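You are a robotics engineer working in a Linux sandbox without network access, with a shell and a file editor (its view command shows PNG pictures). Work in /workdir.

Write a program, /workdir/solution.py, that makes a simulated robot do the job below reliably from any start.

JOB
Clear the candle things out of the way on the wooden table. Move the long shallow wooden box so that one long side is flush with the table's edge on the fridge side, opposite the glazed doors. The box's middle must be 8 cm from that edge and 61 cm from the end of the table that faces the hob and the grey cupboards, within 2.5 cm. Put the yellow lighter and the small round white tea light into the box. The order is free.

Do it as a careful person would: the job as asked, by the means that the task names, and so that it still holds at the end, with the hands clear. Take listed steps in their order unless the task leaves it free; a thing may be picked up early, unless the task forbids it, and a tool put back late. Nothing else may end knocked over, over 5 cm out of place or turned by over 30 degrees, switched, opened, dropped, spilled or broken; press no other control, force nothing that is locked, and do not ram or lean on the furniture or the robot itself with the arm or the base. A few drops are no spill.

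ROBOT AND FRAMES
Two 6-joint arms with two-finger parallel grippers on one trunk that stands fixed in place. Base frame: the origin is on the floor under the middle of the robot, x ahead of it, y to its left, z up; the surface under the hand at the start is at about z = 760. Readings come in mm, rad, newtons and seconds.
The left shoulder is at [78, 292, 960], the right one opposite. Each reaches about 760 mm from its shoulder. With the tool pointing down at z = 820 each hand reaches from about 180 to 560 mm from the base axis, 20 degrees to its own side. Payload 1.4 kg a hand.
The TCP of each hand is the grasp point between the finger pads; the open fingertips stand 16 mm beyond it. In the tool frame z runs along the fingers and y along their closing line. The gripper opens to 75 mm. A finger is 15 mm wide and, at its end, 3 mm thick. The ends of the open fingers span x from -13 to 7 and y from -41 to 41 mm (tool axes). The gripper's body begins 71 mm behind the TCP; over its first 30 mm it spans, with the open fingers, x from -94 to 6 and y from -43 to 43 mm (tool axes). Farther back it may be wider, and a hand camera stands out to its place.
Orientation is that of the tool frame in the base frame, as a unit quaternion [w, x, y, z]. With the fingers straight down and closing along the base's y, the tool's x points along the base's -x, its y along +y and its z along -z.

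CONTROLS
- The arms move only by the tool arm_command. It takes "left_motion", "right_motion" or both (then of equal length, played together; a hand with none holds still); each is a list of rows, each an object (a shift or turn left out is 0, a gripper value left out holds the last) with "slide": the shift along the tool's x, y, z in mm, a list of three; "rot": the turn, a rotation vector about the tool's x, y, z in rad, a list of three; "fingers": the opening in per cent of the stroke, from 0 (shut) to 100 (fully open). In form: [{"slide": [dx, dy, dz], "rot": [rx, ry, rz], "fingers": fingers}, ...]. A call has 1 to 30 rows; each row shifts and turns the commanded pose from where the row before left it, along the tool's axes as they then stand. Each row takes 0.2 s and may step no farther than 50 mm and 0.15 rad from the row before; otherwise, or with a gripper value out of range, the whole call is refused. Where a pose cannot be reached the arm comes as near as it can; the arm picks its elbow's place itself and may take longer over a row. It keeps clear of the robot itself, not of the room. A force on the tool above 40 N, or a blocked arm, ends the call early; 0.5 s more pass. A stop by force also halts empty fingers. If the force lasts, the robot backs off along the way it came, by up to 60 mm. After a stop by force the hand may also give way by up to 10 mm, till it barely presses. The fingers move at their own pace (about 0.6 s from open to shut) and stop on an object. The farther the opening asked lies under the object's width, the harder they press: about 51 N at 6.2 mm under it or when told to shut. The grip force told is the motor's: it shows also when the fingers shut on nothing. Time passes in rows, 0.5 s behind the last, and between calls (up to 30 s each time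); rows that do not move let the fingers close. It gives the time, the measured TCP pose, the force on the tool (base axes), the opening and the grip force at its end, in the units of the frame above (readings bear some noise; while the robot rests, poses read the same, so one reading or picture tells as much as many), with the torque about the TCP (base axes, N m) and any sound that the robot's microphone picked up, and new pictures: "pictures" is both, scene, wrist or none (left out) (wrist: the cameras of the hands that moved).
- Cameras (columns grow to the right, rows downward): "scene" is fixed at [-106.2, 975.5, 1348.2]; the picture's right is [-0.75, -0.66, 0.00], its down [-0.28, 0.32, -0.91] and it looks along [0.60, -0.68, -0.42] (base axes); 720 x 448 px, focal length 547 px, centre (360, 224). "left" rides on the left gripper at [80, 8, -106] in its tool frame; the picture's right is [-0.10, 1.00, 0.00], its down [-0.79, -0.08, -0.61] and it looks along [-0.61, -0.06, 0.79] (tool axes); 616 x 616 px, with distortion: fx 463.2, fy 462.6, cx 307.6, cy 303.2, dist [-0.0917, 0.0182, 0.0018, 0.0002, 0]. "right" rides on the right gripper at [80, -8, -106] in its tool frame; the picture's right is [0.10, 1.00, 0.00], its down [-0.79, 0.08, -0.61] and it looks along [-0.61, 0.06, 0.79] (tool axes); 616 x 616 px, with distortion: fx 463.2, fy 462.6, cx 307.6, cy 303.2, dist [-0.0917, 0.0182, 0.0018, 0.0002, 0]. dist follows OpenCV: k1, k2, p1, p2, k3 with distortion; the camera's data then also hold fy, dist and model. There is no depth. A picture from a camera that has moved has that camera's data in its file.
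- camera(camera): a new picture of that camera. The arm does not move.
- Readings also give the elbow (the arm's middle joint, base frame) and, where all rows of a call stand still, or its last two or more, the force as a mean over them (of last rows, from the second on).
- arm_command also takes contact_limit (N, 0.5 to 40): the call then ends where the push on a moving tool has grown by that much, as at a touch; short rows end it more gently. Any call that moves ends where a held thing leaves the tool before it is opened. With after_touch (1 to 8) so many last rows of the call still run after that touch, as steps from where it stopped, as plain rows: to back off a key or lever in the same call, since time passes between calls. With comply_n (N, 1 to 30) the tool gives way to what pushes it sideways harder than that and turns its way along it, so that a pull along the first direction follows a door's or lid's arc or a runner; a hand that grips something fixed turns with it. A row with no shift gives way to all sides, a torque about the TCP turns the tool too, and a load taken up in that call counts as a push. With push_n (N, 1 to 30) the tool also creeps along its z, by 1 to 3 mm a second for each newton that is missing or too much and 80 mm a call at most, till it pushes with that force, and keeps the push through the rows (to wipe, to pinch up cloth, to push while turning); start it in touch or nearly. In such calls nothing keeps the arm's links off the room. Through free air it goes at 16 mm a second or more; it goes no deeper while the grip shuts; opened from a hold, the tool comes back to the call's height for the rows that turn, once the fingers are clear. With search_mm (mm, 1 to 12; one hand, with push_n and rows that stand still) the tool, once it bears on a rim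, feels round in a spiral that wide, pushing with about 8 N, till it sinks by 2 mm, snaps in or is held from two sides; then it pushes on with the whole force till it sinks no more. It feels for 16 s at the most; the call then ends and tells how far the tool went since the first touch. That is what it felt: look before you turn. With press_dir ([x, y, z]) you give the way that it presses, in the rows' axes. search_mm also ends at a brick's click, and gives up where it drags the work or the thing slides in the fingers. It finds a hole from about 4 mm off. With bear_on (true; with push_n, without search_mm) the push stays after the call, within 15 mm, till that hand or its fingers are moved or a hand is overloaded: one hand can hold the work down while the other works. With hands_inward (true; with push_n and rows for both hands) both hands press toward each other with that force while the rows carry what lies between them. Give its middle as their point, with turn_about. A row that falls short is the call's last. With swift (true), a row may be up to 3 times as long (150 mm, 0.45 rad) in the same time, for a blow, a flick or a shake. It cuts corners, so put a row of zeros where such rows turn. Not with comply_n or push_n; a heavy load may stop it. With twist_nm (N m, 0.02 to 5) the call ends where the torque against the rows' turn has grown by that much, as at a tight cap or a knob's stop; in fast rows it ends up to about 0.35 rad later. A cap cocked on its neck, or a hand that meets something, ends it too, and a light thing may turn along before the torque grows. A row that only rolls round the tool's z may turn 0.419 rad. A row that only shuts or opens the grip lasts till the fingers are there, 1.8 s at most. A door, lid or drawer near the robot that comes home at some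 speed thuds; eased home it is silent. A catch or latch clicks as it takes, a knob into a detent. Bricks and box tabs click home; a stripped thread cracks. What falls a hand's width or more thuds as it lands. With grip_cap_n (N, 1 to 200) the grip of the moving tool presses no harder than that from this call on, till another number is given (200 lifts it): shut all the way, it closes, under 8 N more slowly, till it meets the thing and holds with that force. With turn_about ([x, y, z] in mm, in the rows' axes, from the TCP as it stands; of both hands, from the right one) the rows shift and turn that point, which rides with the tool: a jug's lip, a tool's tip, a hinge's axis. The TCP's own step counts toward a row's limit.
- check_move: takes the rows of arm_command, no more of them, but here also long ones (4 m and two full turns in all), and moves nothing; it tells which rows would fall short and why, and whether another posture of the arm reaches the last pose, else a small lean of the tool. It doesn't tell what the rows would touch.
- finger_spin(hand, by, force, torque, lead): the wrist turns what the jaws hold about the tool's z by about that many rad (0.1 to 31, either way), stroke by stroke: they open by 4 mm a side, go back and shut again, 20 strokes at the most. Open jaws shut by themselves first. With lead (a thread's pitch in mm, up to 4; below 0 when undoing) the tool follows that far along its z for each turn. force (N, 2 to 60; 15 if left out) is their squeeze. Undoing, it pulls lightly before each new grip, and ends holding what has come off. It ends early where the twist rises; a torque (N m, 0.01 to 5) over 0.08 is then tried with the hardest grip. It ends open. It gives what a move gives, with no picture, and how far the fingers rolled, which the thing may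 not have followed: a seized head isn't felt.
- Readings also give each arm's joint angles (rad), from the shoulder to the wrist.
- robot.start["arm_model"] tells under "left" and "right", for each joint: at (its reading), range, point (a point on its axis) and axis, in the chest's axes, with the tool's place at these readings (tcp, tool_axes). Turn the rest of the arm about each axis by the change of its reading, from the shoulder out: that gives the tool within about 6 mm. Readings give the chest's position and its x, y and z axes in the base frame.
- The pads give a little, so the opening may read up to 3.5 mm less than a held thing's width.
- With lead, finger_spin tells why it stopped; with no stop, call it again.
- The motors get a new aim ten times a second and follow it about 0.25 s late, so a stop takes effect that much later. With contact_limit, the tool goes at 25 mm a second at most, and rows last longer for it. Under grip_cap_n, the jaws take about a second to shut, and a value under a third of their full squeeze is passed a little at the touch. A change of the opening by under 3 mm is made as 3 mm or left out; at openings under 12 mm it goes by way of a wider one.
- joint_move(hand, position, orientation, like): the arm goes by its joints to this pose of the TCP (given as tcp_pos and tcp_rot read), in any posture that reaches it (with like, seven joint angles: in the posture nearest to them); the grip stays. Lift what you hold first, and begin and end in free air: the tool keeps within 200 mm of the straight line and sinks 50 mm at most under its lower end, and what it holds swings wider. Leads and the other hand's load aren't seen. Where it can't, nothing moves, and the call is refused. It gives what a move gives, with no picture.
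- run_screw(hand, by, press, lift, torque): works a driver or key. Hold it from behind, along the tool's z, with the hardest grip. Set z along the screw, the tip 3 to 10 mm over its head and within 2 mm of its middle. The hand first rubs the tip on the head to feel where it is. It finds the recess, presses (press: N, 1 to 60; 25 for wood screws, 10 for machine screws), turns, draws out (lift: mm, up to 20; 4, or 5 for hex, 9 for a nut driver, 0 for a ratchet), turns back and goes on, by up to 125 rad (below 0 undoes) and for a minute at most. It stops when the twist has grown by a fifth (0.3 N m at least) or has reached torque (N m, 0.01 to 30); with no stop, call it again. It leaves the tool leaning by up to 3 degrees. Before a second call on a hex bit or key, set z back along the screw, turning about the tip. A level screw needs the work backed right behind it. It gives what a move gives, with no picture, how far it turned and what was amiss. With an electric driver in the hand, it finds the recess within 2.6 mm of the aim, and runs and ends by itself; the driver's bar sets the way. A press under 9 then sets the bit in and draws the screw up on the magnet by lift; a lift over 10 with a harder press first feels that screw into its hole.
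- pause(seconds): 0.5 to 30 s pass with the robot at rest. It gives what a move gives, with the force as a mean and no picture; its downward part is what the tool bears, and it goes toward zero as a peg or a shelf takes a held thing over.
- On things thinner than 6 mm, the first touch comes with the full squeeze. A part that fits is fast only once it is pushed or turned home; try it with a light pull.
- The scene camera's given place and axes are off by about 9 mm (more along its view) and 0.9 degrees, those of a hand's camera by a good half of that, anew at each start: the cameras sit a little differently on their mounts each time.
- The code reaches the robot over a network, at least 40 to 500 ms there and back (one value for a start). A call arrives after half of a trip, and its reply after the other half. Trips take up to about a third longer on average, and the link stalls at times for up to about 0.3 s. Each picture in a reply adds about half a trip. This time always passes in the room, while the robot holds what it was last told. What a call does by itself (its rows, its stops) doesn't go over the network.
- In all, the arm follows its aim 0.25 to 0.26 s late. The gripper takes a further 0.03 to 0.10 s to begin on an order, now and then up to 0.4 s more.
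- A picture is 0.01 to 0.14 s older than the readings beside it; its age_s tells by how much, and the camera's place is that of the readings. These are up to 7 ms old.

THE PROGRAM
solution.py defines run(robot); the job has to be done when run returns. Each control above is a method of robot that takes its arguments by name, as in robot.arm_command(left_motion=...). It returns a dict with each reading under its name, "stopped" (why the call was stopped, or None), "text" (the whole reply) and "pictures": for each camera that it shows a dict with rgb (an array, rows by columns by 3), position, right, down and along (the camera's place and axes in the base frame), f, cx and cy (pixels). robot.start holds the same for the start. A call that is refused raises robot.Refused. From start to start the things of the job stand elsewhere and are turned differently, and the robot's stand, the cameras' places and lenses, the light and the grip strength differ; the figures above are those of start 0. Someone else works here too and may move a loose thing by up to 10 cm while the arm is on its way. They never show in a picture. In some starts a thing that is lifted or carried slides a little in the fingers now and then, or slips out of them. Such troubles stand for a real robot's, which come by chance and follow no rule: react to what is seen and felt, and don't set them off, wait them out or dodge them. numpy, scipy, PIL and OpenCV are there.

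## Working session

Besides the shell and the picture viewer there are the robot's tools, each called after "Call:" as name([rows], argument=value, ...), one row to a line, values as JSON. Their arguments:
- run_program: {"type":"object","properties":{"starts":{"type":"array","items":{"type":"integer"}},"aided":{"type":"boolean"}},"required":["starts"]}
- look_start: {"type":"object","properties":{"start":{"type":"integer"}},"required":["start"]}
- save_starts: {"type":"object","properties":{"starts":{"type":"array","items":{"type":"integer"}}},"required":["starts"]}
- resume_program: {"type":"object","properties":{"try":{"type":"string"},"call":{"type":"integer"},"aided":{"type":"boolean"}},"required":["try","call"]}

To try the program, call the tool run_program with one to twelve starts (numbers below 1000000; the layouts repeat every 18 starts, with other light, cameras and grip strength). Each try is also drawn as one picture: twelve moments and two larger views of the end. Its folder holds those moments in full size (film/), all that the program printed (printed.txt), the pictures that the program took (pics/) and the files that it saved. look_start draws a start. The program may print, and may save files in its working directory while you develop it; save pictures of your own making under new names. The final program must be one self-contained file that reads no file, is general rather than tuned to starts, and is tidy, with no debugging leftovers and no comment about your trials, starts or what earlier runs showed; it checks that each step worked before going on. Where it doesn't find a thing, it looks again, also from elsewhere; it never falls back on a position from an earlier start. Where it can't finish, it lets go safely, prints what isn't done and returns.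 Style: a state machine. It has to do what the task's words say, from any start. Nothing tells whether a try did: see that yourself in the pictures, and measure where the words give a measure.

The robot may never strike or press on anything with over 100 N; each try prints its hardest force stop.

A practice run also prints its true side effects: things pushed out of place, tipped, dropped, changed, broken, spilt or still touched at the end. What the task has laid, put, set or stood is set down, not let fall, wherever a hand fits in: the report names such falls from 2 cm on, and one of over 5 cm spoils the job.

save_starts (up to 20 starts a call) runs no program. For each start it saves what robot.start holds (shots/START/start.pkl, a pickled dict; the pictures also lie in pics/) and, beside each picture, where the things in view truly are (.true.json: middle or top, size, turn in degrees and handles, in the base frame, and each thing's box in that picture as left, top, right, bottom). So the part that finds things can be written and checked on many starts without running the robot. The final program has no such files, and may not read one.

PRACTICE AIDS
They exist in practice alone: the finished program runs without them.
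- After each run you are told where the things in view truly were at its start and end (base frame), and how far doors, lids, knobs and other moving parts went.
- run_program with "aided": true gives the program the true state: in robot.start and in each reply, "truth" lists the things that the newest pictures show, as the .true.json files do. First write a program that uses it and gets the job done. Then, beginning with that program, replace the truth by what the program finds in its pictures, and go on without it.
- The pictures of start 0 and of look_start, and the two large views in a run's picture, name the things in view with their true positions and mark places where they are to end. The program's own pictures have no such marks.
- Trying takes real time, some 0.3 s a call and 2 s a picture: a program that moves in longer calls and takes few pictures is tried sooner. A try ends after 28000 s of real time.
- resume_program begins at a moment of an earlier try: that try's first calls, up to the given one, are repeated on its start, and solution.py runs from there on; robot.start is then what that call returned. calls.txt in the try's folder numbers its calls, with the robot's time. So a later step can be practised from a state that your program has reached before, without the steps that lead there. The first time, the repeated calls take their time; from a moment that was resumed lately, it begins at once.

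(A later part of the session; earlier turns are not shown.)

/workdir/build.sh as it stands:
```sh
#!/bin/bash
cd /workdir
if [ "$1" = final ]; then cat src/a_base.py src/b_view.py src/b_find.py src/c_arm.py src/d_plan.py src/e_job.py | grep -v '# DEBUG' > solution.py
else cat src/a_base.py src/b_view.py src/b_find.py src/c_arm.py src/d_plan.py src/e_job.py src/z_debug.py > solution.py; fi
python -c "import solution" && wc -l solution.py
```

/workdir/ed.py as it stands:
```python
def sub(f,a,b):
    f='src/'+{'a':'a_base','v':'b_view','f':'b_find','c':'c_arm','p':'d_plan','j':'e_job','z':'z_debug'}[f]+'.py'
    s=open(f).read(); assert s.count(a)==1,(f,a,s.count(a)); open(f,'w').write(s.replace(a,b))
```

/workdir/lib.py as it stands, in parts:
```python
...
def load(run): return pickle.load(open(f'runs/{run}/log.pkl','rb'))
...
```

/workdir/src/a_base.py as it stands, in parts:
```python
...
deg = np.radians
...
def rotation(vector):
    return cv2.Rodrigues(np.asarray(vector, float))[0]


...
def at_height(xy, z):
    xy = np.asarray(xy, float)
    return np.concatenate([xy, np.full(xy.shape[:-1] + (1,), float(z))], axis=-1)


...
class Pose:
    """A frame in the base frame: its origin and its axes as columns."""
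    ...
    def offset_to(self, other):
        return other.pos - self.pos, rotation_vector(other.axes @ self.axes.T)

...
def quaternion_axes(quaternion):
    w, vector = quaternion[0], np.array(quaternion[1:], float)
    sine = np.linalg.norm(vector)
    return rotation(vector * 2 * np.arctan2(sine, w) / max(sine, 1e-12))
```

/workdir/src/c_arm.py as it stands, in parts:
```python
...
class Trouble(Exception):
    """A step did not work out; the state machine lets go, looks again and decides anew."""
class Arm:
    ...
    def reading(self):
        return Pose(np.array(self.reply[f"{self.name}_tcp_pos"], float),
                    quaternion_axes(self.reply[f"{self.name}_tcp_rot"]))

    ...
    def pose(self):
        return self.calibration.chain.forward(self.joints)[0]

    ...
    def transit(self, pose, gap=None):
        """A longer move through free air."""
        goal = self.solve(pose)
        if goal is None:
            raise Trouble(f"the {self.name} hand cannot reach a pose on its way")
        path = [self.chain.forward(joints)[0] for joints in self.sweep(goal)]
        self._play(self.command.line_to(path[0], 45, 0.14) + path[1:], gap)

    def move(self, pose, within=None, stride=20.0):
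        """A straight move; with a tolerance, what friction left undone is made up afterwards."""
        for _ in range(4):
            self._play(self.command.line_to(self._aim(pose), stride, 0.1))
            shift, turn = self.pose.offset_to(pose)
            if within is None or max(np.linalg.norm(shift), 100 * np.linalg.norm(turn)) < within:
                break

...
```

```bash
cd /workdir && cat src/b_find.py
```

```text
# ---------------------------------------------------------------------------- finding things

WORK_AREA = np.array([[260.0, -350.0], [800.0, 520.0]])


def grid(xs, ys):
    return np.stack(np.meshgrid(xs, ys, indexing="ij"), axis=-1)


def area_grid(area, step):
    return grid(*(np.arange(low, high, step) for low, high in area.T))


def around(xy, reach):
    return np.array([xy - reach, xy + reach])


def peak(values):
    """Where the values are greatest, to a fraction of a step."""
    k = int(np.clip(np.argmax(values), 1, len(values) - 2))
    before, at, after = values[k - 1:k + 2]
    return k + float(np.clip((after - before) / max(2 * (2 * at - before - after), 1e-9), -1, 1))


def find_brink(views, ray, span, box):
    """How far along a ray the wood ends in a straight edge across the given span, or None."""
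    xy = ray.place(grid(np.arange(0.0, 600.0), np.arange(*span, 3.0)))
    shades, valids, hits = [], [], 0
    for view in views:
        tone, seen = view.sample(xy, TABLE_Z)
        at_rim = xy + (view.camera.pos[:2] - xy) * BOX_HEIGHT / (view.camera.pos[2] - TABLE_Z)
        seen &= np.minimum(box.outside(xy, BOX_LENGTH, BOX_WIDTH), box.outside(at_rim, BOX_LENGTH, BOX_WIDTH)) > 8
        shades.append(ndimage.uniform_filter1d(3.0 * tone[..., 2] - 2.4 * tone[..., 1], 3, axis=1))
        valids.append(ndimage.minimum_filter1d(seen, 25, axis=0, mode="constant"))
        broad = ndimage.uniform_filter1d(shades[-1], 9, axis=0)
        hits += ((np.roll(broad, 8, axis=0) - np.roll(broad, -8, axis=0) > 0.27) & valids[-1]).sum(axis=1)
    counts = np.sum(valids, axis=(0, 2))
    found = np.flatnonzero((hits > 0.7 * counts) & (np.any(valids, axis=0).sum(axis=1) > 60))
    if len(found) == 0:
        return None
    first, places, weights = found[0] - 4, [], []
    for view, shade, valid in zip(views, shades, valids):
        columns = valid[first + 8]
        if columns.sum() > 15:
            places.append(first + peak(-np.gradient(shade[first:first + 24, columns].mean(axis=1))))
            weights.append((np.linalg.norm(at_height(xy[first, columns], TABLE_Z) - view.camera.pos, axis=1) ** -4).sum())
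    return np.average(places, weights=weights) if places else None


def find_goal(views, box):
    """The box's place, measured from the table's end on the left and from its near edge, or None."""
    to_end = Spot(np.array([WORK_AREA[0, 0], 250.0]), np.pi / 2)
    end = find_brink(views, to_end, (-350, 0), box)
    if end is None:
        return None
    to_edge = Spot(np.array([450.0, to_end.xy[1] + end - EDGE_ROUNDING - FROM_END]), np.pi)
    edge = find_brink(views, to_edge, (-280, 280), box)
    if edge is None:
        return None
    return Spot(to_edge.place([edge - EDGE_ROUNDING - FROM_EDGE, 0]), np.pi / 2)


def rim_shade(tone):
    """A grey in which the box's rim is bright and its walls are dark, and shadows count for little."""
    return 2.0 * tone[..., 2] - 1.3 * tone[..., 1]


def rim_response(shade, seen, toward, step):
    """How much each sample looks like the middle of a rim that runs along the second axis.

    The wall under a rim shows dark on the side of the camera, which toward tells by its sign.
    """
    def band(low, high):
        offsets = np.arange(-10, 10.01, step)
        weights = np.clip((np.minimum(offsets - low, high - offsets) + step / 2) / step, 0, 1)
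        return ndimage.correlate1d(shade, weights / weights.sum(), axis=0)

    rim, ahead, behind = band(-3, 3.5), band(4.5, 9), band(-9, -4.5)
    near, far = np.where(toward > 0, ahead, behind), np.where(toward > 0, behind, ahead)
    response = np.tanh((rim - near) / 0.25) + 0.4 * np.tanh((rim - far) / 0.25)
    response = np.where((rim < 0.6) & (rim > -0.9), response, np.minimum(response, 0))
    return response, ndimage.minimum_filter1d(seen, int(18 / step) + 1, axis=0, mode="constant")


def search_box(views, area):
    """The few places about the area that best match the box's rim."""
    step, middle, half = 2.5, area.mean(axis=0), np.ptp(area, axis=0).max() / 2 + 100
    line = np.arange(-half, half, step)
    xy = middle + grid(line, line)
    samples = [view.sample(xy, TABLE_Z + BOX_HEIGHT) for view in views]
    stacks = [np.float32(np.dstack([rim_shade(tone), seen, view.camera.pos[:2] - xy]))
              for view, (tone, seen) in zip(views, samples)]
    long, wide = (round((side - BOX_WALL) / 2 / step) for side in (BOX_LENGTH, BOX_WIDTH))
    best = []
    for yaw in deg(np.arange(0, 90, 3.0)):
        frame, rims = Spot(middle, yaw), [0.0, 0.0]
        turn = cv2.getRotationMatrix2D((half / step, half / step), -np.degrees(yaw), 1.0)
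        for stack in stacks:
            turned = cv2.warpAffine(stack, turn, stack.shape[:2])
            for axis, facing in enumerate(frame.axes.T):
                part = np.swapaxes(turned, 0, axis)
                response, valid = rim_response(part[..., 0], part[..., 1] > 0.99, part[..., 2:] @ facing, step)
                rims[axis] += ndimage.maximum_filter1d(np.where(valid, response - 0.45, 0), 3, axis=0)
        for extra, (a, b) in ((0.0, (long, wide)), (np.pi / 2, (wide, long))):
            score = wall_pair(rims[0], a, b) + wall_pair(rims[1], b, a).T
            i, j = np.unravel_index(np.argmax(score), score.shape)
            best.append((score[i, j], Spot(frame.place([line[i], line[j]]), yaw + extra)))
    spots = []
    for _, spot in sorted(best, key=lambda found: -found[0]):
        if all(spot.distance(other) > 15 or abs(wrap(spot.yaw - other.yaw, np.pi)) > deg(7) for other in spots):
            spots.append(spot)
    return spots[:4]


def wall_pair(rims, apart, half_length):
    walls = ndimage.uniform_filter1d(rims, 2 * half_length, axis=1, mode="constant") * half_length
    padded = np.pad(walls, ((apart, apart), (0, 0)))
    return padded[:-2 * apart] + padded[2 * apart:]


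# Stretches of the rim: which way the wall faces, how far it is from the middle, and where along it.
RIM_PIECES = [(facing, (BOX_WIDTH - BOX_WALL) / 2, along) for facing in (-np.pi / 2, np.pi / 2)
              for along in (-112, -38, 38, 112)]
RIM_PIECES += [(facing, (BOX_LENGTH - BOX_WALL) / 2, along) for facing in (0.0, np.pi) for along in (-34, 34)]


@dataclass
class BoxFit:
    """A place of the box, and for each piece of its rim in how many pictures it is in sight and matches."""
    spot: Spot
    seen: np.ndarray
    matched: np.ndarray

    @property
    def agrees(self):
        return self.matched.sum() >= max(1, 0.7 * self.seen.sum())

    @property
    def complete(self):
        walls = np.add.reduceat(self.matched > 0, [0, 4, 8])
        return self.agrees and (walls >= [2, 2, 1]).all() and walls.sum() >= 8


def fit_box(views, guess):
    """Fit the box's rim near a guess. Its known size also tells how high the cameras truly are."""
    spread = np.array([12.0, 12.0, deg(4), 6.0])
    change = np.zeros(4)  # shift, turn and height
    for reach in (14.0, 9.0, 7.0):
        spot, offsets = Spot(guess.xy + change[:2], guess.yaw + change[2]), np.arange(-reach - 10, reach + 10.1)
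        rows, found, strengths, nearness = [], [], [], []
        for view, (facing, distance, along) in itertools.product(views, RIM_PIECES):
            wall, rim_z = Spot(spot.xy, spot.yaw + facing), TABLE_Z + BOX_HEIGHT - change[3]
            normal, sight = heading(wall.yaw), at_height(wall.place([distance, along]), rim_z) - view.camera.pos
            tone, seen = view.sample(wall.place(grid(distance + offsets, along + np.arange(-32.0, 33.0, 2.0))), rim_z)
            response, valid = rim_response(rim_shade(tone), seen, -normal @ sight[:2], 1.0)
            whole = valid[10:-10].all(axis=0)
            profile = response[10:-10, whole].mean(axis=1) if whole.sum() > 10 else np.full(3, np.nan)
            strengths.append(profile.max())
            found.append(peak(np.nan_to_num(profile)) - reach)
            rows.append([*normal, -along, normal @ sight[:2] / sight[2]])
            nearness.append(min(1.0, 400.0 / np.linalg.norm(sight)) ** 4)
        rows, found, strengths = np.array(rows), np.array(found), np.array(strengths)
        weights, step = np.clip(np.nan_to_num(strengths) - 0.15, 0, 0.5) * nearness, np.zeros(4)
        for width in (reach, reach / 2, reach / 3):
            trust = weights / (1 + ((found - rows @ step) / width) ** 2) ** 2
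            step = np.linalg.solve(rows.T * trust @ rows + np.diag(spread ** -2),
                                   rows.T * trust @ found - change / spread ** 2)
        change += step
    matched = (strengths > 0.25) & (np.abs(found - rows @ step) < 6.0)
    seen = matched | np.isfinite(strengths) & (np.abs(rows[:, 3]) > 0.15)  # seen from right above, a wall may not show
    seen, matched = (flags.reshape(len(views), -1).sum(axis=0) for flags in (seen, matched))
    return BoxFit(Spot(guess.xy + change[:2], guess.yaw + change[2]), seen, matched)


def find_box(views, area=WORK_AREA):
    fits = [fit for fit in (fit_box(views, spot) for spot in search_box(views, area)) if fit.complete]
    return max(fits, key=lambda fit: 2 * fit.matched.sum() - fit.seen.sum()).spot if fits else None


def match_tea_light(view, area, floor):
    """The best white disc of the tea light's size: how well it matches (up to 1), and its spot."""
    step, (diameter, _, height) = 1.5, ITEM_SIZE[TEA_LIGHT]
    xy = area_grid(area + [[-diameter], [diameter]], step)
    tone, seen = view.sample(xy, floor + height)
    smooth = cv2.medianBlur(tone, 5)  # without the wick
    colour = cv2.blur(smooth, (7, 7))
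    white = np.where(seen, (tone + [0.9, 0.2, 0.0]).min(axis=2), np.nan)
    sights = unit(view.camera.pos - at_height(xy, floor + height))[..., :2]
    votes, weights = 0.0, 0.0
    for direction in heading(np.linspace(0, 2 * np.pi, 20, endpoint=False)).T:
        inner, outer = (np.int32(np.round(-direction * (diameter / 2 + side) / step)) for side in (-5.0, 3.0))
        contrast = np.roll(white, inner, axis=(0, 1)) - np.roll(white, outer, axis=(0, 1))
        unevenness = np.linalg.norm(np.roll(smooth, inner, axis=(0, 1)) - colour, axis=2)
        weight = np.isfinite(contrast) * (1 + 0.5 * sights @ direction)  # glare on the table dims the far outline
        votes += weight * np.tanh(np.nan_to_num(contrast) / 0.12) * np.exp(-(unevenness / 0.3) ** 2)
        weights += weight
    votes /= np.maximum(weights, 16)
    red, green, blue = np.moveaxis(colour, 2, 0)
    plausible = (np.abs(blue - green - 0.25) < 0.18) & (np.abs(red - green + 0.27) < 0.27) & (green > -0.5)
    inside = ((xy > area[0]) & (xy < area[1])).all(axis=2)
    score = cv2.GaussianBlur(np.where(plausible & inside, votes, 0.0), (0, 0), 1.0)
    return score.max(), Spot(xy[np.unravel_index(np.argmax(score), score.shape)])


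def match_lighter(view, area, floor):
    """The best yellow patch of the lighter's size: how well it matches (up to 1), and its spot."""
    step, (_, width, height) = 1.5, ITEM_SIZE[LIGHTER]
    xy = area_grid(area + [[-LIGHTER_BODY], [LIGHTER_BODY]], step)
    tone, seen = view.sample(xy, floor + height / 2)
    red, green, blue = np.moveaxis(tone, 2, 0)
    yellow = seen & (green - blue > 0.3 + np.maximum(-green, 0)) & (np.abs(red - green) < 0.28)
    disc = cv2.getStructuringElement(cv2.MORPH_ELLIPSE, (11, 11))
    parts, count = ndimage.label(cv2.morphologyEx(np.uint8(yellow), cv2.MORPH_OPEN, disc))
    best = 0.0, None
    for part in range(1, count + 1):
        points = xy[parts == part]
        spreads, axes = np.linalg.eigh(np.cov(points.T))
        spot = Spot(points.mean(axis=0), np.arctan2(axes[1, 1], axes[0, 1]))
        sight = (at_height(spot.xy, floor) - view.camera.pos)
        smear = np.abs(sight[:2] @ spot.axes / sight[2]) * height  # its sides show beside its top
        sizes = np.sqrt(12 * spreads[::-1])
        misses = (sizes - np.hypot([LIGHTER_BODY, width], smear)) / [25.0, 12.0]
        ring = seen & (np.abs(spot.outside(xy, *sizes) - 10) < 4)
        contrast = np.median((green - blue)[parts == part]) - np.percentile((green - blue)[ring], 70)
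        score = np.exp(-misses @ misses) * np.clip(contrast / 0.3, 0, 1)
        if score > best[0] and (spot.xy > area[0]).all() and (spot.xy < area[1]).all():
            best = score, spot
    return best


def find_item(views, name, area=WORK_AREA, floor=TABLE_Z + 3, least=0.75):
    match = match_lighter if name == LIGHTER else match_tea_light
    score, spot = max((match(view, area, floor) for view in views), key=lambda found: found[0])
    return spot if score > least else None


def agreed_mask(views, xy, z, has_colour):
    """The points of a level grid that have a colour in every picture which shows them."""
    samples = [view.sample(xy, z) for view in views]
    seen = np.array([seen for _, seen in samples])
    coloured = np.array([has_colour(*np.moveaxis(tone, 2, 0)) for tone, _ in samples])
    return (seen & coloured).any(axis=0) & (coloured | ~seen).all(axis=0)


def find_pots(views):
    """The middles and radii of the round terracotta pots."""
    step = 3.0
    xy = area_grid(WORK_AREA, step)
    mask = agreed_mask(views, xy, POT_BELLY_Z, lambda red, green, blue: (red - green > 0.25) & (green < -0.5))
    room = step * ndimage.distance_transform_edt(ndimage.binary_fill_holes(ndimage.binary_closing(mask, iterations=2)))
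    pots = []
    while room.max() > 25:
        radius, middle = room.max(), xy[room > room.max() - 3]
        middle = middle[np.linalg.norm(middle - xy[room == radius][0], axis=1) < 40].mean(axis=0)
        pots.append((middle, radius))
        room[np.linalg.norm(xy - middle, axis=2) < radius + 30] = 0
    return pots


def find_mat(views):
    """Points on the outline of the blue glass mat."""
    xy = area_grid(WORK_AREA, 3.0)
    blue_parts = 0
    for view in views:
        tone, seen = view.sample(xy, TABLE_Z + MAT_HEIGHT)
        blue_parts += ndimage.binary_opening(seen & (tone[..., 2] - tone[..., 0] > 0.6) & (tone[..., 0] < -0.3))
    parts, count = ndimage.label(ndimage.binary_closing(blue_parts > 0, iterations=5))
    if count == 0:
        return np.empty((0, 2))
    hull = cv2.convexHull(np.float32(xy[parts == np.argmax(np.bincount(parts[parts > 0]))]))[:, 0]
    return np.concatenate([np.linspace(a, b, int(np.linalg.norm(b - a) / 15) + 1, endpoint=False)
                           for a, b in zip(hull, np.roll(hull, -1, axis=0))])
```

```bash
cd /workdir && python - <<'E'
from ed import sub
sub('c','''        self.command = self.reading

''','''        self.command = self.reading
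        self.adrift = True  # the pose that the motors aim at is only guessed

''')
sub('c','''            shift, turn = self.reading.offset_to(last)
            astray = np.linalg.norm(shift) > 30 or np.linalg.norm(turn) > deg(8)
            fell_short = astray or "out of reach" in self.reply["text"]
            self.command = self.reading if self.reply["stopped"] or fell_short else last
            if self.reply["stopped"]:
                raise Trouble(self.reply["stopped"])
''','''            self._note(last)

    def _note(self, command):
        """Keep track of the commanded pose after a move."""
        fell_short = bool(self.reply["stopped"]) or "out of reach" in self.reply["text"]
        self.command = self.reading if fell_short else command
        self.adrift |= fell_short
        if self.reply["stopped"]:
            raise Trouble(self.reply["stopped"])

    def _anchor(self):
        """Make the guess at the commanded pose true. The hand has to be in free air."""
        self.adrift = False
        self.reply = self.robot.joint_move(
            hand=self.name, position=self.command.pos.tolist(),
            orientation=np.roll(Rotation.from_matrix(self.command.axes).as_quat(), 1).tolist(),
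            like=list(self.reply[f"{self.name}_joint angles"]))
        self._note(self.command)
''')
sub('c','''                    self.transit(pose, gap=0)
                return True''','''                    self.transit(pose, gap=0)
                if self.adrift:
                    self._anchor()
                return True''')
sub('a','''def quaternion_axes(quaternion):
    w, vector = quaternion[0], np.array(quaternion[1:], float)
    sine = np.linalg.norm(vector)
    return rotation(vector * 2 * np.arctan2(sine, w) / max(sine, 1e-12))
''','''def quaternion_axes(quaternion):
    return Rotation.from_quat(np.roll(quaternion, -1)).as_matrix()
''')
sub('z','''            if name == 'camera': s.trace''','''            if name == 'joint_move': s.trace.append(f"!! {len(s.log)-1} {s.tag} joint_move {kw['hand']} {np.array(kw['position'])} -> {r[kw['hand']+'_tcp_pos']}")
            if name == 'camera': s.trace''')
E
./build.sh; ls runs | tail -12; cat t_lag.py
```

```text
1314 solution.py
015_start27
015_start28
016_start25
016_start28
016_start29
016_start30
016_start31
016_start32
016_start33
016_start34
016_start35
017_start35
from vlib import *

def scat(x,y,c,title,xr,yr,W=250,H=230):
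    im=np.full((H,W,3),255,np.uint8); X=lambda v:int((v-xr[0])/(xr[1]-xr[0])*(W-1)); Y=lambda v:int((yr[1]-v)/(yr[1]-yr[0])*(H-1))
    for g in range(int(np.ceil(yr[0])),int(yr[1])+1): cv2.line(im,(0,Y(g)),(W,Y(g)),(0,0,0) if g==0 else (215,215,215),1)
    cv2.line(im,(X(0),0),(X(0),H),(0,0,0),1); cv2.rectangle(im,(0,0),(W-1,H-1),(0,0,0),1)
    for a,b,k in zip(x,y,c): cv2.circle(im,(X(a),Y(b)),2,k,-1)
    cv2.putText(im,title,(3,12),0,0.4,(0,0,0),1); return im
def series(run):
    D=getlog(run); L=D['L']; out={'left':[],'right':[]}
    for n in out:
        ch=D['cal'][n].nominal
        rd=lambda r: Pose(np.array(r[n+'_tcp_pos'],float),quaternion_axes(r[n+'_tcp_rot']))
        jt=lambda r: np.array(r[n+'_joint angles'])[ch.used]
        cmd=rd(L[0]); q0=jt(L[0]); ok=True
        for k,r in enumerate(L[1:],1):
            rows=r.get('args',{}).get(n+'_motion') if r['call']=='arm_command' else None
            if not rows: continue
            for w in rows: cmd=Pose(cmd.pos+cmd.axes@w['slide'],cmd.axes@rotation(w['rot']))
            if r['stopped']: cmd=rd(r); ok=True
            if 'out of reach' in r['text']: ok=False
            q=jt(r); m=ch.forward(q)[0]
            qc=ch.solve(m.moved(*rd(r).offset_to(cmd)),q)
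            _,P,A=ch.forward(q); tau=np.cross(A,m.pos-P)@np.array(r[n+'_wrist_force'])/1000+A@np.array(r[n+'_torque'])
            if qc is not None and ok: out[n].append(dict(tau=tau,k=k,tag=r['tag'],q=q,dq=q-q0,lag=qc-q,F=np.array(r[n+'_wrist_force']),clag=cmd.pos-rd(r).pos,pos=rd(r).pos,gap=r[n+'_finger_gap']))
            q0=q
    return out
if __name__=='__main__':
    R=[]; sc=[1,.5,.5,2,4,4]
    col=lambda S:[(0,0,255) if s['tag'] in('slide_box',) else (255,0,0) if s['tag'] in ('pick','grasp_box','set_down') else (0,160,0) for s in S]
    for run,n in [('015_start23','left'),('015_start28','left'),('015_start25','right')]:
        S=series(run)[n]
        R.append(np.hstack([scat([np.degrees(s['lag'][j]) for s in S],[-s['tau'][j]*sc[j] for s in S],col(S),f'{run} {n} j{j+1} tau/lag',(-3,3),(-3,3),H=190) for j in range(6)]))
    for run,n in [('015_start23','left'),('015_start28','left'),('015_start25','right')]:
        S=series(run)[n]
        R.append(np.hstack([scat([np.clip(np.degrees(s['dq'][j]),-2,2) for s in S],[-s['tau'][j]*sc[j] for s in S],col(S),f'{run} {n} j{j+1} tau/dq',(-2.2,2.2),(-3,3),H=190) for j in range(6)]))
    cv2.imwrite('x.png',np.vstack(R))
```

```bash
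cd /workdir && python - <<'E'
from ed import sub
sub('c','''            before = self.pose.pos[2]
            self.move(Pose(at_height(pose.pos[:2], before - 6), pose.axes))
            stalls = stalls + 1 if before - self.pose.pos[2] < 1.5 else 0
''','''            before = self.pose.pos
            self.move(Pose(at_height((before if stalls else pose.pos)[:2], before[2] - 6), pose.axes))
            stalls = stalls + 1 if before[2] - self.pose.pos[2] < 1.5 else 0
''')
E
./build.sh
```

```text
1314 solution.py
```

Call:
run_program(starts=[35,36,37,38,39,40], aided=true)

```text
start 35: the program ran to its end; ended at 227 s after 211 calls; force stops 0; side effects: none; picture: runs/018_start35/film.png
truly, at the start (base frame, mm): seed box middle [509.0, 266.0, 775.0], turned 0.0 degrees; drop-leaf table top [650.0, 380.0, 760.0], turned 0.0 degrees; lighter middle [564.0, -85.0, 769.0], turned 42.0 degrees; tea light middle [646.0, 93.0, 767.0], turned -179.0 degrees; glass table mat middle [600.0, -73.0, 762.0], turned 0.0 degrees; carved coconut bowl middle [662.0, -2.0, 823.0], turned 0.0 degrees; jade plant middle [690.0, -125.0, 854.0], turned 0.0 degrees
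truly, at the end (base frame, mm): seed box middle [331.0, 110.0, 775.0], turned -91.0 degrees; drop-leaf table top [650.0, 380.0, 760.0], turned 0.0 degrees; lighter middle [321.0, 33.0, 772.0], turned 52.0 degrees; tea light middle [364.0, 158.0, 774.0], turned -155.0 degrees; glass table mat middle [600.0, -73.0, 762.0], turned 0.0 degrees
truly, parts that move: table leaf turns from 0 (shut) to 90 (open) degrees: -0 at the start, -0 to -0 on the way, -0 at the end
Done: the box is in its place with both things in it
{'box': 2, 'tea light': 1, 'lighter': 1} goal [331.6 103.7] box [333.8 106.6]

start 36: the program ran to its end; ended at 239 s after 215 calls; force stops 0; side effects: none; picture: runs/018_start36/film.png
truly, at the start (base frame, mm): seed box middle [401.0, 207.0, 775.0], turned 0.0 degrees; drop-leaf table top [650.0, 330.0, 760.0], turned 0.0 degrees; lighter middle [564.0, -135.0, 769.0], turned 42.0 degrees; tea light middle [575.0, 22.0, 767.0], turned -84.0 degrees; glass table mat middle [600.0, -123.0, 762.0], turned 0.0 degrees; carved coconut bowl middle [662.0, -52.0, 823.0], turned 0.0 degrees
truly, at the end (base frame, mm): seed box middle [328.0, 58.0, 775.0], turned -90.0 degrees; drop-leaf table top [650.0, 330.0, 760.0], turned 0.0 degrees; lighter middle [327.0, -15.0, 772.0], turned 47.0 degrees; tea light middle [342.0, 106.0, 774.0], turned -91.0 degrees
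Done: the box is in its place with both things in it
{'box': 2, 'tea light': 1, 'lighter': 1} goal [337.   48.7] box [338.2  52.7]

start 37: the program ran to its end; ended at 191 s after 161 calls; force stops 0; side effects: none; picture: runs/018_start37/film.png
truly, at the start (base frame, mm): seed box middle [438.0, 183.0, 775.0], turned 0.0 degrees; drop-leaf table top [650.0, 330.0, 760.0], turned 0.0 degrees; lighter middle [564.0, -135.0, 769.0], turned 42.0 degrees; tea light middle [566.0, 49.0, 767.0], turned 177.0 degrees; glass table mat middle [600.0, -123.0, 762.0], turned 0.0 degrees; carved coconut bowl middle [662.0, -52.0, 823.0], turned 0.0 degrees
truly, at the end (base frame, mm): seed box middle [335.0, 56.0, 775.0], turned -90.0 degrees; drop-leaf table top [650.0, 330.0, 760.0], turned 0.0 degrees; lighter middle [329.0, -16.0, 772.0], turned 47.0 degrees; tea light middle [333.0, 113.0, 774.0], turned 169.0 degrees; glass table mat middle [600.0, -123.0, 762.0], turned 0.0 degrees
truly, parts that move: table leaf turns from 0 (shut) to 90 (open) degrees: -0 at the start, -0 to -0 on the way, -0 at the end
Done: the box is in its place with both things in it
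{'box': 1, 'tea light': 1, 'lighter': 1} goal [331.6  54.6] box [337.1  52.4]

start 38: the program ran to its end; ended at 181 s after 143 calls; force stops 0; side effects: none; picture: runs/018_start38/film.png
truly, at the start (base frame, mm): seed box middle [377.0, 168.0, 775.0], turned 0.0 degrees; drop-leaf table top [650.0, 330.0, 760.0], turned 0.0 degrees; lighter middle [564.0, -135.0, 769.0], turned 42.0 degrees; tea light middle [585.0, 59.0, 767.0], turned -115.0 degrees; glass table mat middle [600.0, -123.0, 762.0], turned 0.0 degrees; carved coconut bowl middle [662.0, -52.0, 823.0], turned 0.0 degrees; jade plant middle [690.0, -175.0, 854.0], turned 0.0 degrees
truly, at the end (base frame, mm): seed box middle [334.0, 58.0, 775.0], turned -90.0 degrees; drop-leaf table top [650.0, 330.0, 760.0], turned 0.0 degrees; lighter middle [328.0, -9.0, 772.0], turned 47.0 degrees; tea light middle [333.0, 114.0, 774.0], turned -125.0 degrees
truly, parts that move: table leaf turns from 0 (shut) to 90 (open) degrees: -0 at the start, -0 to -0 on the way, -0 at the end
Done: the box is in its place with both things in it
{'box': 1, 'tea light': 1, 'lighter': 1} goal [332.8  52.4] box [336.7  55.6]

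start 39: the program ran to its end; ended at 234 s after 173 calls; force stops 0; side effects: none; picture: runs/018_start39/film.png
truly, at the start (base frame, mm): seed box middle [433.0, 127.0, 775.0], turned 0.0 degrees; drop-leaf table top [650.0, 280.0, 760.0], turned 0.0 degrees; lighter middle [564.0, -185.0, 769.0], turned 42.0 degrees; tea light middle [502.0, -17.0, 767.0], turned -174.0 degrees; glass table mat middle [600.0, -173.0, 762.0], turned 0.0 degrees; carved coconut bowl middle [662.0, -102.0, 823.0], turned 0.0 degrees; jade plant middle [690.0, -225.0, 854.0], turned 0.0 degrees
truly, at the end (base frame, mm): seed box middle [324.0, 4.0, 775.0], turned -90.0 degrees; drop-leaf table top [650.0, 280.0, 760.0], turned 0.0 degrees; lighter middle [351.0, 27.0, 772.0], turned 70.0 degrees; tea light middle [333.0, -64.0, 774.0], turned -165.0 degrees; glass table mat middle [600.0, -173.0, 762.0], turned 0.0 degrees
truly, parts that move: table leaf turns from 0 (shut) to 90 (open) degrees: -0 at the start, -0 to -0 on the way, -0 at the end
GRASP_BOX: a finger has come down on the box's rim
Done: the box is in its place with both things in it
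{'box': 2, 'troubles': 1, 'tea light': 1, 'lighter': 1} goal [337.2  -4.7] box [335.5  -3.5]

start 40: the program ran to its end; ended at 205 s after 154 calls; force stops 0; side effects: none; picture: runs/018_start40/film.png
truly, at the start (base frame, mm): seed box middle [518.0, 260.0, 775.0], turned 0.0 degrees; drop-leaf table top [650.0, 330.0, 760.0], turned 0.0 degrees; lighter middle [564.0, -135.0, 769.0], turned 42.0 degrees; tea light middle [608.0, 100.0, 767.0], turned -126.0 degrees; glass table mat middle [600.0, -123.0, 762.0], turned 0.0 degrees; carved coconut bowl middle [662.0, -52.0, 823.0], turned 0.0 degrees
truly, at the end (base frame, mm): seed box middle [333.0, 54.0, 775.0], turned -90.0 degrees; drop-leaf table top [650.0, 330.0, 760.0], turned 0.0 degrees; lighter middle [321.0, -17.0, 772.0], turned 47.0 degrees; tea light middle [330.0, 111.0, 774.0], turned -140.0 degrees
truly, parts that move: table leaf turns from 0 (shut) to 90 (open) degrees: -0 at the start, -0 to -0 on the way, -0 at the end
Done: the box is in its place with both things in it
{'box': 1, 'tea light': 1, 'lighter': 1} goal [330.6  55.1] box [332.8  51.9]
```

```bash
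cd /workdir && cp solution.py sol_018.py; for s in 35 39 36; do echo "--- $s"; grep -E '^(==|!!)' runs/018_start$s/trace.txt | cut -c1-170; done; sed -n '/grasp_box/p' runs/018_start39/trace.txt | cut -c1-140 | head -40
```

```text
--- 35
!! 2 survey joint_move right [ 239.9  -90.1 1024.9] -> [239.6, -88.6, 1023.1]
!! 9 survey joint_move left [ 230.  500. 1025.] -> [229.8, 500.6, 1022.4]
== survey->DECIDE call 18 box [513.6 262.   -0.7] tea [651.   90.5   0. ] lig [ 573.1  -85.9 -136.2] goal [331.6 103.7] pots [array([ 683., -125.,   48.]), array([664.,  
== decide->GRASP_BOX call 20 left turn 0 tilt 0 [-45.  76.]
== grasp_box->SLIDE_BOX call 39 bias [-0.7 -0.3  3.4] gap 6.8
== slide_box->LOOK call 67
== look->DECIDE call 71 box [336.9 119.4  89.8] lig [ 570.6  -79.5 -138.7] tea [646.5  95.    0. ]
== decide->GRASP_BOX call 72 left turn 180 tilt 0 [  0. -76.]
== grasp_box->SLIDE_BOX call 90 bias [-5.3 -8.3  4. ] gap 6.8
== slide_box->LOOK call 100
== look->DECIDE call 104 box [333.9 106.7  89.5] lig [ 570.5  -79.7 -138.2] tea [646.5  95.    0. ]
== decide->PICK call 105 left turn -49 tilt 42 [0. 0.]
!!    down 4.6 -14.1 1.2
!!    down 4.8 -4.0 0.4
== pick->CARRY call 141 bias [0.  0.  4.8] gap 36.5
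== carry->WATCH_BOX call 153
== watch_box->SET_DOWN call 154 box [333.9 106.7  89.5] lig [ 570.5  -79.7 -138.2] tea [646.5  95.    0. ]
== set_down->LOOK call 167
== look->DECIDE call 169 box [334.2 107.1  89.8] tea [366.  156.5   0. ] lig [ 571.1  -77.6 -138.6]
== decide->PICK call 170 right turn -180 tilt 36 [6. 0.]
!!    down -0.1 -0.1 1.1
== pick->CARRY call 186 bias [-0.  -0.  -0.1] gap 21.3
== carry->WATCH_BOX call 196
== watch_box->SET_DOWN call 197 box [334.2 107.1  89.8] tea [366.  156.5   0. ] lig [ 571.1  -77.6 -138.6]
== set_down->LOOK call 209
== look->DECIDE call 211 box [333.8 106.6  89.5] tea [366.  156.5   0. ] lig [326.6  37.8  52.5]
== decide->FINISH call 211
!! Done: the box is in its place with both things in it
== finish->END call 211
!! {'box': 2, 'tea light': 1, 'lighter': 1} goal [331.6 103.7] box [333.8 106.6]
--- 39
!! 2 survey joint_move right [ 240.  -90. 1025.] -> [239.3, -89.6, 1022.1]
!! 9 survey joint_move left [ 229.9  499.9 1025. ] -> [231.4, 501.0, 1024.0]
== survey->DECIDE call 18 box [441.2 120.5  -0.3] lig [ 573.6 -178.8   45.5] tea [508.5 -19.    0. ] goal [337.2  -4.7] pots [array([ 680., -222.,   48.]), array([ 666., 
== decide->GRASP_BOX call 20 right turn 0 tilt 12 [  0. -76.]
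!! GRASP_BOX: a finger has come down on the box's rim
!! 35 recover joint_move right [ 268.5 -275.4 1049.9] -> [269.6, -275.0, 1050.3]
== recover->LOOK call 35
== look->DECIDE call 39 box [498.1 145.1  -0.3] lig [ 572.2 -181.6 -138.3] tea [508.5 -16.    0. ]
== decide->GRASP_BOX call 40 left turn 0 tilt 0 [ 0. 76.]
== grasp_box->SLIDE_BOX call 60 bias [-9.5  6.9  2.8] gap 6.7
== slide_box->LOOK call 87
== look->DECIDE call 91 box [335.5  -3.6  90.2] lig [ 579.1 -179.2 -136. ] tea [508.5 -16.    0. ]
== decide->PICK call 92 right turn 32 tilt 21 [0. 0.]
!!    down 2.5 -2.4 -0.0
== pick->CARRY call 105 bias [0.  0.  2.5] gap 36.1
== carry->WATCH_BOX call 115
== watch_box->SET_DOWN call 116 box [335.5  -3.6  90.2] lig [ 579.1 -179.2 -136. ] tea [508.5 -16.    0. ]
== set_down->LOOK call 128
== look->DECIDE call 130 box [335.2  -3.5  90.2] lig [ 572.1 -181.9 -137.6] tea [342.  -68.5   0. ]
== decide->PICK call 131 right turn -180 tilt 42 [6. 0.]
!!    down 1.7 -6.9 0.3
== pick->CARRY call 147 bias [0.  0.  1.7] gap 21.2
== carry->WATCH_BOX call 158
== watch_box->SET_DOWN call 159 box [335.2  -3.5  90.2] lig [ 572.1 -181.9 -137.6] tea [342.  -68.5   0. ]
== set_down->LOOK call 171
== look->DECIDE call 173 box [335.5  -3.5  90.1] lig [360.4  30.2  71. ] tea [342.  -68.5   0. ]
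== decide->FINISH call 173
!! Done: the box is in its place with both things in it
== finish->END call 173
!! {'box': 2, 'troubles': 1, 'tea light': 1, 'lighter': 1} goal [337.2  -4.7] box [335.5  -3.5]
--- 36
!! 2 survey joint_move right [ 239.9  -90.  1025. ] -> [241.1, -87.9, 1025.1]
!! 9 survey joint_move left [ 230.  500. 1025.] -> [229.5, 499.8, 1021.4]
== survey->DECIDE call 18 box [411.1 202.9  -0.2] lig [ 576.4 -128.4 -137.2] tea [577.5  20.    0. ] goal [337.   48.7] pots [array([ 681., -174.,   48.]), array([665., -
== decide->GRASP_BOX call 19 left turn 0 tilt 0 [ 0. 76.]
== grasp_box->SLIDE_BOX call 36 bias [-3.8  2.   1.3] gap 6.7
== slide_box->LOOK call 65
== look->DECIDE call 69 box [344.4  75.6  90.2] lig [ 577.9 -130.9   45.4] tea [579.  23.   0.]
== decide->GRASP_BOX call 70 left turn 180 tilt 0 [  0. -76.]
== grasp_box->SLIDE_BOX call 88 bias [-8.2 -5.2  3.2] gap 6.7
== slide_box->LOOK call 98
== look->DECIDE call 102 box [338.1  52.4  90.1] lig [ 578.2 -131.1 -135.8] tea [579.  23.   0.]
== decide->PICK call 103 left turn -28 tilt 30 [0. 0.]
!!    down 4.7 -8.3 0.7
!!    down 1.3 3.6 -1.2
== pick->CARRY call 132 bias [0.  0.  1.3] gap 36.3
== carry->WATCH_BOX call 143
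== watch_box->SET_DOWN call 144 box [338.1  52.4  90.1] lig [ 578.2 -131.1 -135.8] tea [579.  23.   0.]
== set_down->LOOK call 157
== look->DECIDE call 161 box [338.9  53.   90.1] tea [349.5 102.5   0. ] lig [ 577.4 -131.  -135.5]
== decide->PICK call 162 right turn -180 tilt 42 [13.  0.]
!!    down 1.6 -11.2 4.8
!!    down 1.3 -3.1 3.6
== pick->CARRY call 190 bias [0.  0.  1.3] gap 21.1
== carry->WATCH_BOX call 200
== watch_box->SET_DOWN call 201 box [338.9  53.   90.1] tea [349.5 102.5   0. ] lig [ 577.4 -131.  -135.5]
== set_down->LOOK call 213
== look->DECIDE call 215 box [338.2  52.7  90.1] lig [339.1 -10.1  47.9] tea [348.  102.5   0. ]
== decide->FINISH call 215
!! Done: the box is in its place with both things in it
== finish->END call 215
!! {'box': 2, 'tea light': 1, 'lighter': 1} goal [337.   48.7] box [338.2  52.7]
21 grasp_box t35.4 right n15 [412.1, 41.4, 895.6] F[-8.3, -8.4, -2.6] gap 44.5  []
22 grasp_box camera right
23 grasp_box t37.2 right n3 [427.6, 56.5, 838.4] F[7.2, 7.3, 0.0] gap 44.5  []
24 grasp_box t38.1 right n1 [425.8, 53.1, 835.0] F[-1.6, -0.8, -1.1] gap 44.5  []
25 grasp_box t39.0 right n1 [425.1, 52.2, 840.5] F[6.8, 6.8, -0.3] gap 44.5  []
26 grasp_box camera right
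27 grasp_box t40.5 right n2 [441.7, 51.7, 824.5] F[-5.0, -3.6, -0.1] gap 44.5  []
28 grasp_box t41.4 right n1 [440.4, 52.9, 811.3] F[-10.2, -8.1, 0.1] gap 44.5  []
29 grasp_box t42.3 right n1 [442.7, 53.5, 810.5] F[5.4, 6.5, 4.0] gap 44.3  []
30 grasp_box t43.2 right n1 [442.9, 53.4, 809.5] F[-8.1, -7.0, 5.0] gap 44.5  []
31 grasp_box t44.1 right n1 [443.0, 53.8, 809.5] F[-4.3, -3.5, 5.1] gap 44.3  []
41 grasp_box t64.3 left n11 [493.6, 221.5, 897.2] F[-10.6, 1.8, -2.8] gap 44.3  []
42 grasp_box camera left
43 grasp_box t65.9 left n3 [491.4, 223.5, 844.5] F[8.6, -1.0, 0.3] gap 44.3  []
44 grasp_box t66.8 left n1 [485.5, 224.7, 836.9] F[5.4, -0.7, -0.7] gap 44.3  []
45 grasp_box t67.8 left n1 [486.5, 225.1, 840.8] F[1.7, -0.8, -1.9] gap 44.3  []
46 grasp_box t68.7 left n1 [488.8, 224.9, 844.7] F[1.4, -0.5, -2.6] gap 44.3  []
47 grasp_box camera left
48 grasp_box t70.1 left n2 [487.2, 226.9, 822.8] F[4.5, -0.9, 0.5] gap 44.3  []
49 grasp_box t71.2 left n1 [486.3, 228.3, 817.4] F[-6.4, 0.9, 0.9] gap 44.3  []
50 grasp_box t72.2 left n1 [484.5, 228.2, 813.2] F[3.1, 0.3, 0.8] gap 44.3  []
51 grasp_box t73.2 left n1 [487.1, 228.2, 801.4] F[-0.1, -0.2, 2.4] gap 44.3  []
52 grasp_box t74.1 left n1 [484.4, 228.5, 794.0] F[-1.9, -0.3, 1.5] gap 44.3  []
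53 grasp_box t75.0 left n1 [483.8, 227.6, 787.6] F[-1.7, 0.7, 0.9] gap 44.3  []
54 grasp_box t75.9 left n1 [486.3, 227.2, 783.6] F[1.7, 0.0, 4.0] gap 44.1  []
55 grasp_box t76.8 left n1 [486.4, 227.5, 783.2] F[2.0, 0.2, 5.2] gap 44.1  []
56 grasp_box t77.7 left n1 [486.0, 227.0, 783.5] F[-0.4, -0.1, 3.1] gap 44.3  []
57 grasp_box t78.6 left n1 [483.2, 226.7, 783.5] F[-8.6, 0.9, 2.8] gap 44.3  []
58 grasp_box t79.6 left n1 [483.3, 227.9, 784.2] F[1.7, -0.5, 0.6] gap 44.3  []
59 grasp_box t80.5 left n1 [482.0, 227.7, 785.9] F[-5.8, 0.1, 0.0] gap 44.3  []
60 grasp_box t82.4 left n5 [482.5, 228.4, 785.5] F[1.1, -0.7, 0.3] gap 6.7  []
== grasp_box->SLIDE_BOX call 60 bias [-9.5  6.9  2.8] gap 6.7
```

View /workdir/runs/018_start39/film.png

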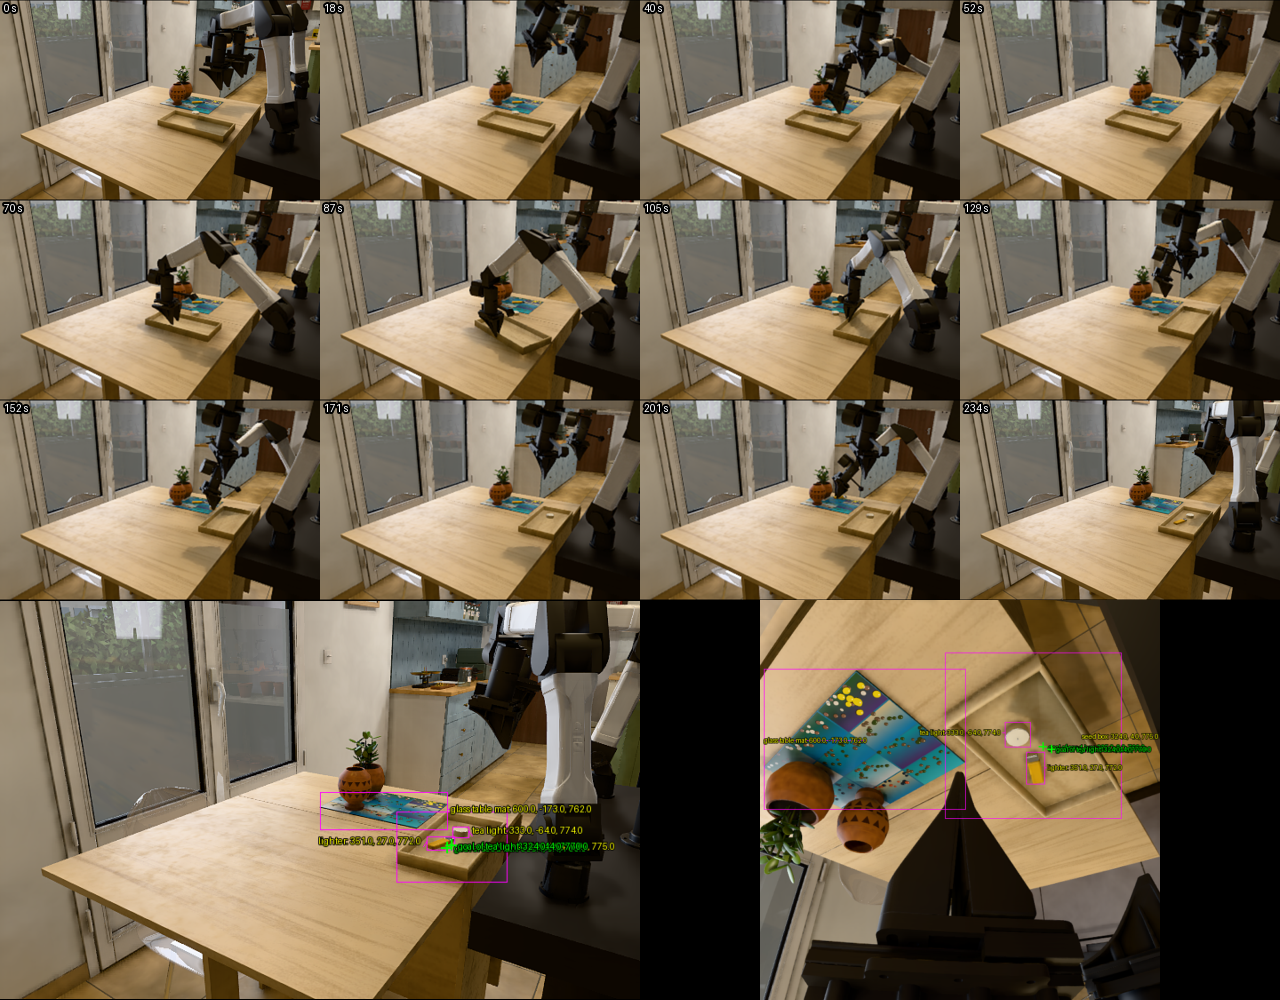

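```bash
cd /workdir && python - <<'E'
import pickle
L=pickle.load(open('runs/018_start39/log.pkl','rb'))
for k in range(17,42):
    r=L[k]
    if r.get('call')=='camera' or k in (30,31,32):
        t=[(x.get('name'),x.get('middle'),x.get('turn')) for x in r.get('truth',[]) if 'box' in str(x.get('name'))] if isinstance(r.get('truth'),list) else r.get('truth')
        print(k,r.get('call'),r['tag'],r['time_s'],str(t)[:200])
E
```

```text
18 camera survey 22.4 [('seed box', None, None)]
22 camera grasp_box 35.4 [('seed box', None, None)]
26 camera grasp_box 39.0 [('seed box', None, None)]
30 arm_command grasp_box 43.2 [('seed box', None, None)]
31 arm_command grasp_box 44.1 [('seed box', None, None)]
32 arm_command recover 45.4 [('seed box', None, None)]
37 camera look 54.8 [('seed box', None, None)]
39 camera look 58.4 [('seed box', None, None)]
```

```bash
cd /workdir && cat t_raw.py; python t_raw.py 018_start39 22 26
```

```text
from vlib import *
D=getlog(sys.argv[1]); ks=list(map(int,sys.argv[2:]))
ims=[]
for v in D['V']:
    if v['k'] in ks:
        w=mk(D,v); im=np.ascontiguousarray(v['p']['rgb'][...,::-1]).copy()
        for p in ([0,0,0],[-1.5,0,11]):
            c=w.project(w.tool.place(np.array(p,float))); cv2.circle(im,tuple(np.int32(c)),3,(0,0,255),-1)
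        ims.append(im)
cv2.imwrite('x.png',np.vstack([np.hstack(ims[i:i+2]) for i in range(0,len(ims),2)]))
```

```bash
cd /workdir && python - <<'E'
import pickle
L=pickle.load(open('runs/018_start39/log.pkl','rb'))
for k in (18,22,26,30,37,39):
    print(k,[x for x in L[k]['truth'] if 'box' in str(x.get('name'))])
E
```

```text
18 [{'name': 'seed box', 'centre': [433.0, 127.0, 775.0], 'size': [320.0, 160.0, 30.0], 'yaw': 0.0, 'tilt': 0, 'foot_top_z': [760.0, 790.0]}]
22 [{'name': 'seed box', 'centre': [433.0, 127.0, 775.0], 'size': [320.0, 160.0, 30.0], 'yaw': 0.0, 'tilt': 0, 'foot_top_z': [760.0, 790.0]}]
26 [{'name': 'seed box', 'centre': [487.0, 153.0, 775.0], 'size': [320.0, 160.0, 30.0], 'yaw': 0.0, 'tilt': 0, 'foot_top_z': [760.0, 790.0]}]
30 [{'name': 'seed box', 'centre': [487.0, 153.0, 775.0], 'size': [320.0, 160.0, 30.0], 'yaw': 0.0, 'tilt': 0, 'foot_top_z': [760.0, 790.0]}]
37 [{'name': 'seed box', 'centre': [487.0, 153.0, 775.0], 'size': [320.0, 160.0, 30.0], 'yaw': 0.0, 'tilt': 0, 'foot_top_z': [760.0, 790.0]}]
39 [{'name': 'seed box', 'centre': [487.0, 153.0, 775.0], 'size': [320.0, 160.0, 30.0], 'yaw': 0.0, 'tilt': 0, 'foot_top_z': [760.0, 790.0]}]
```

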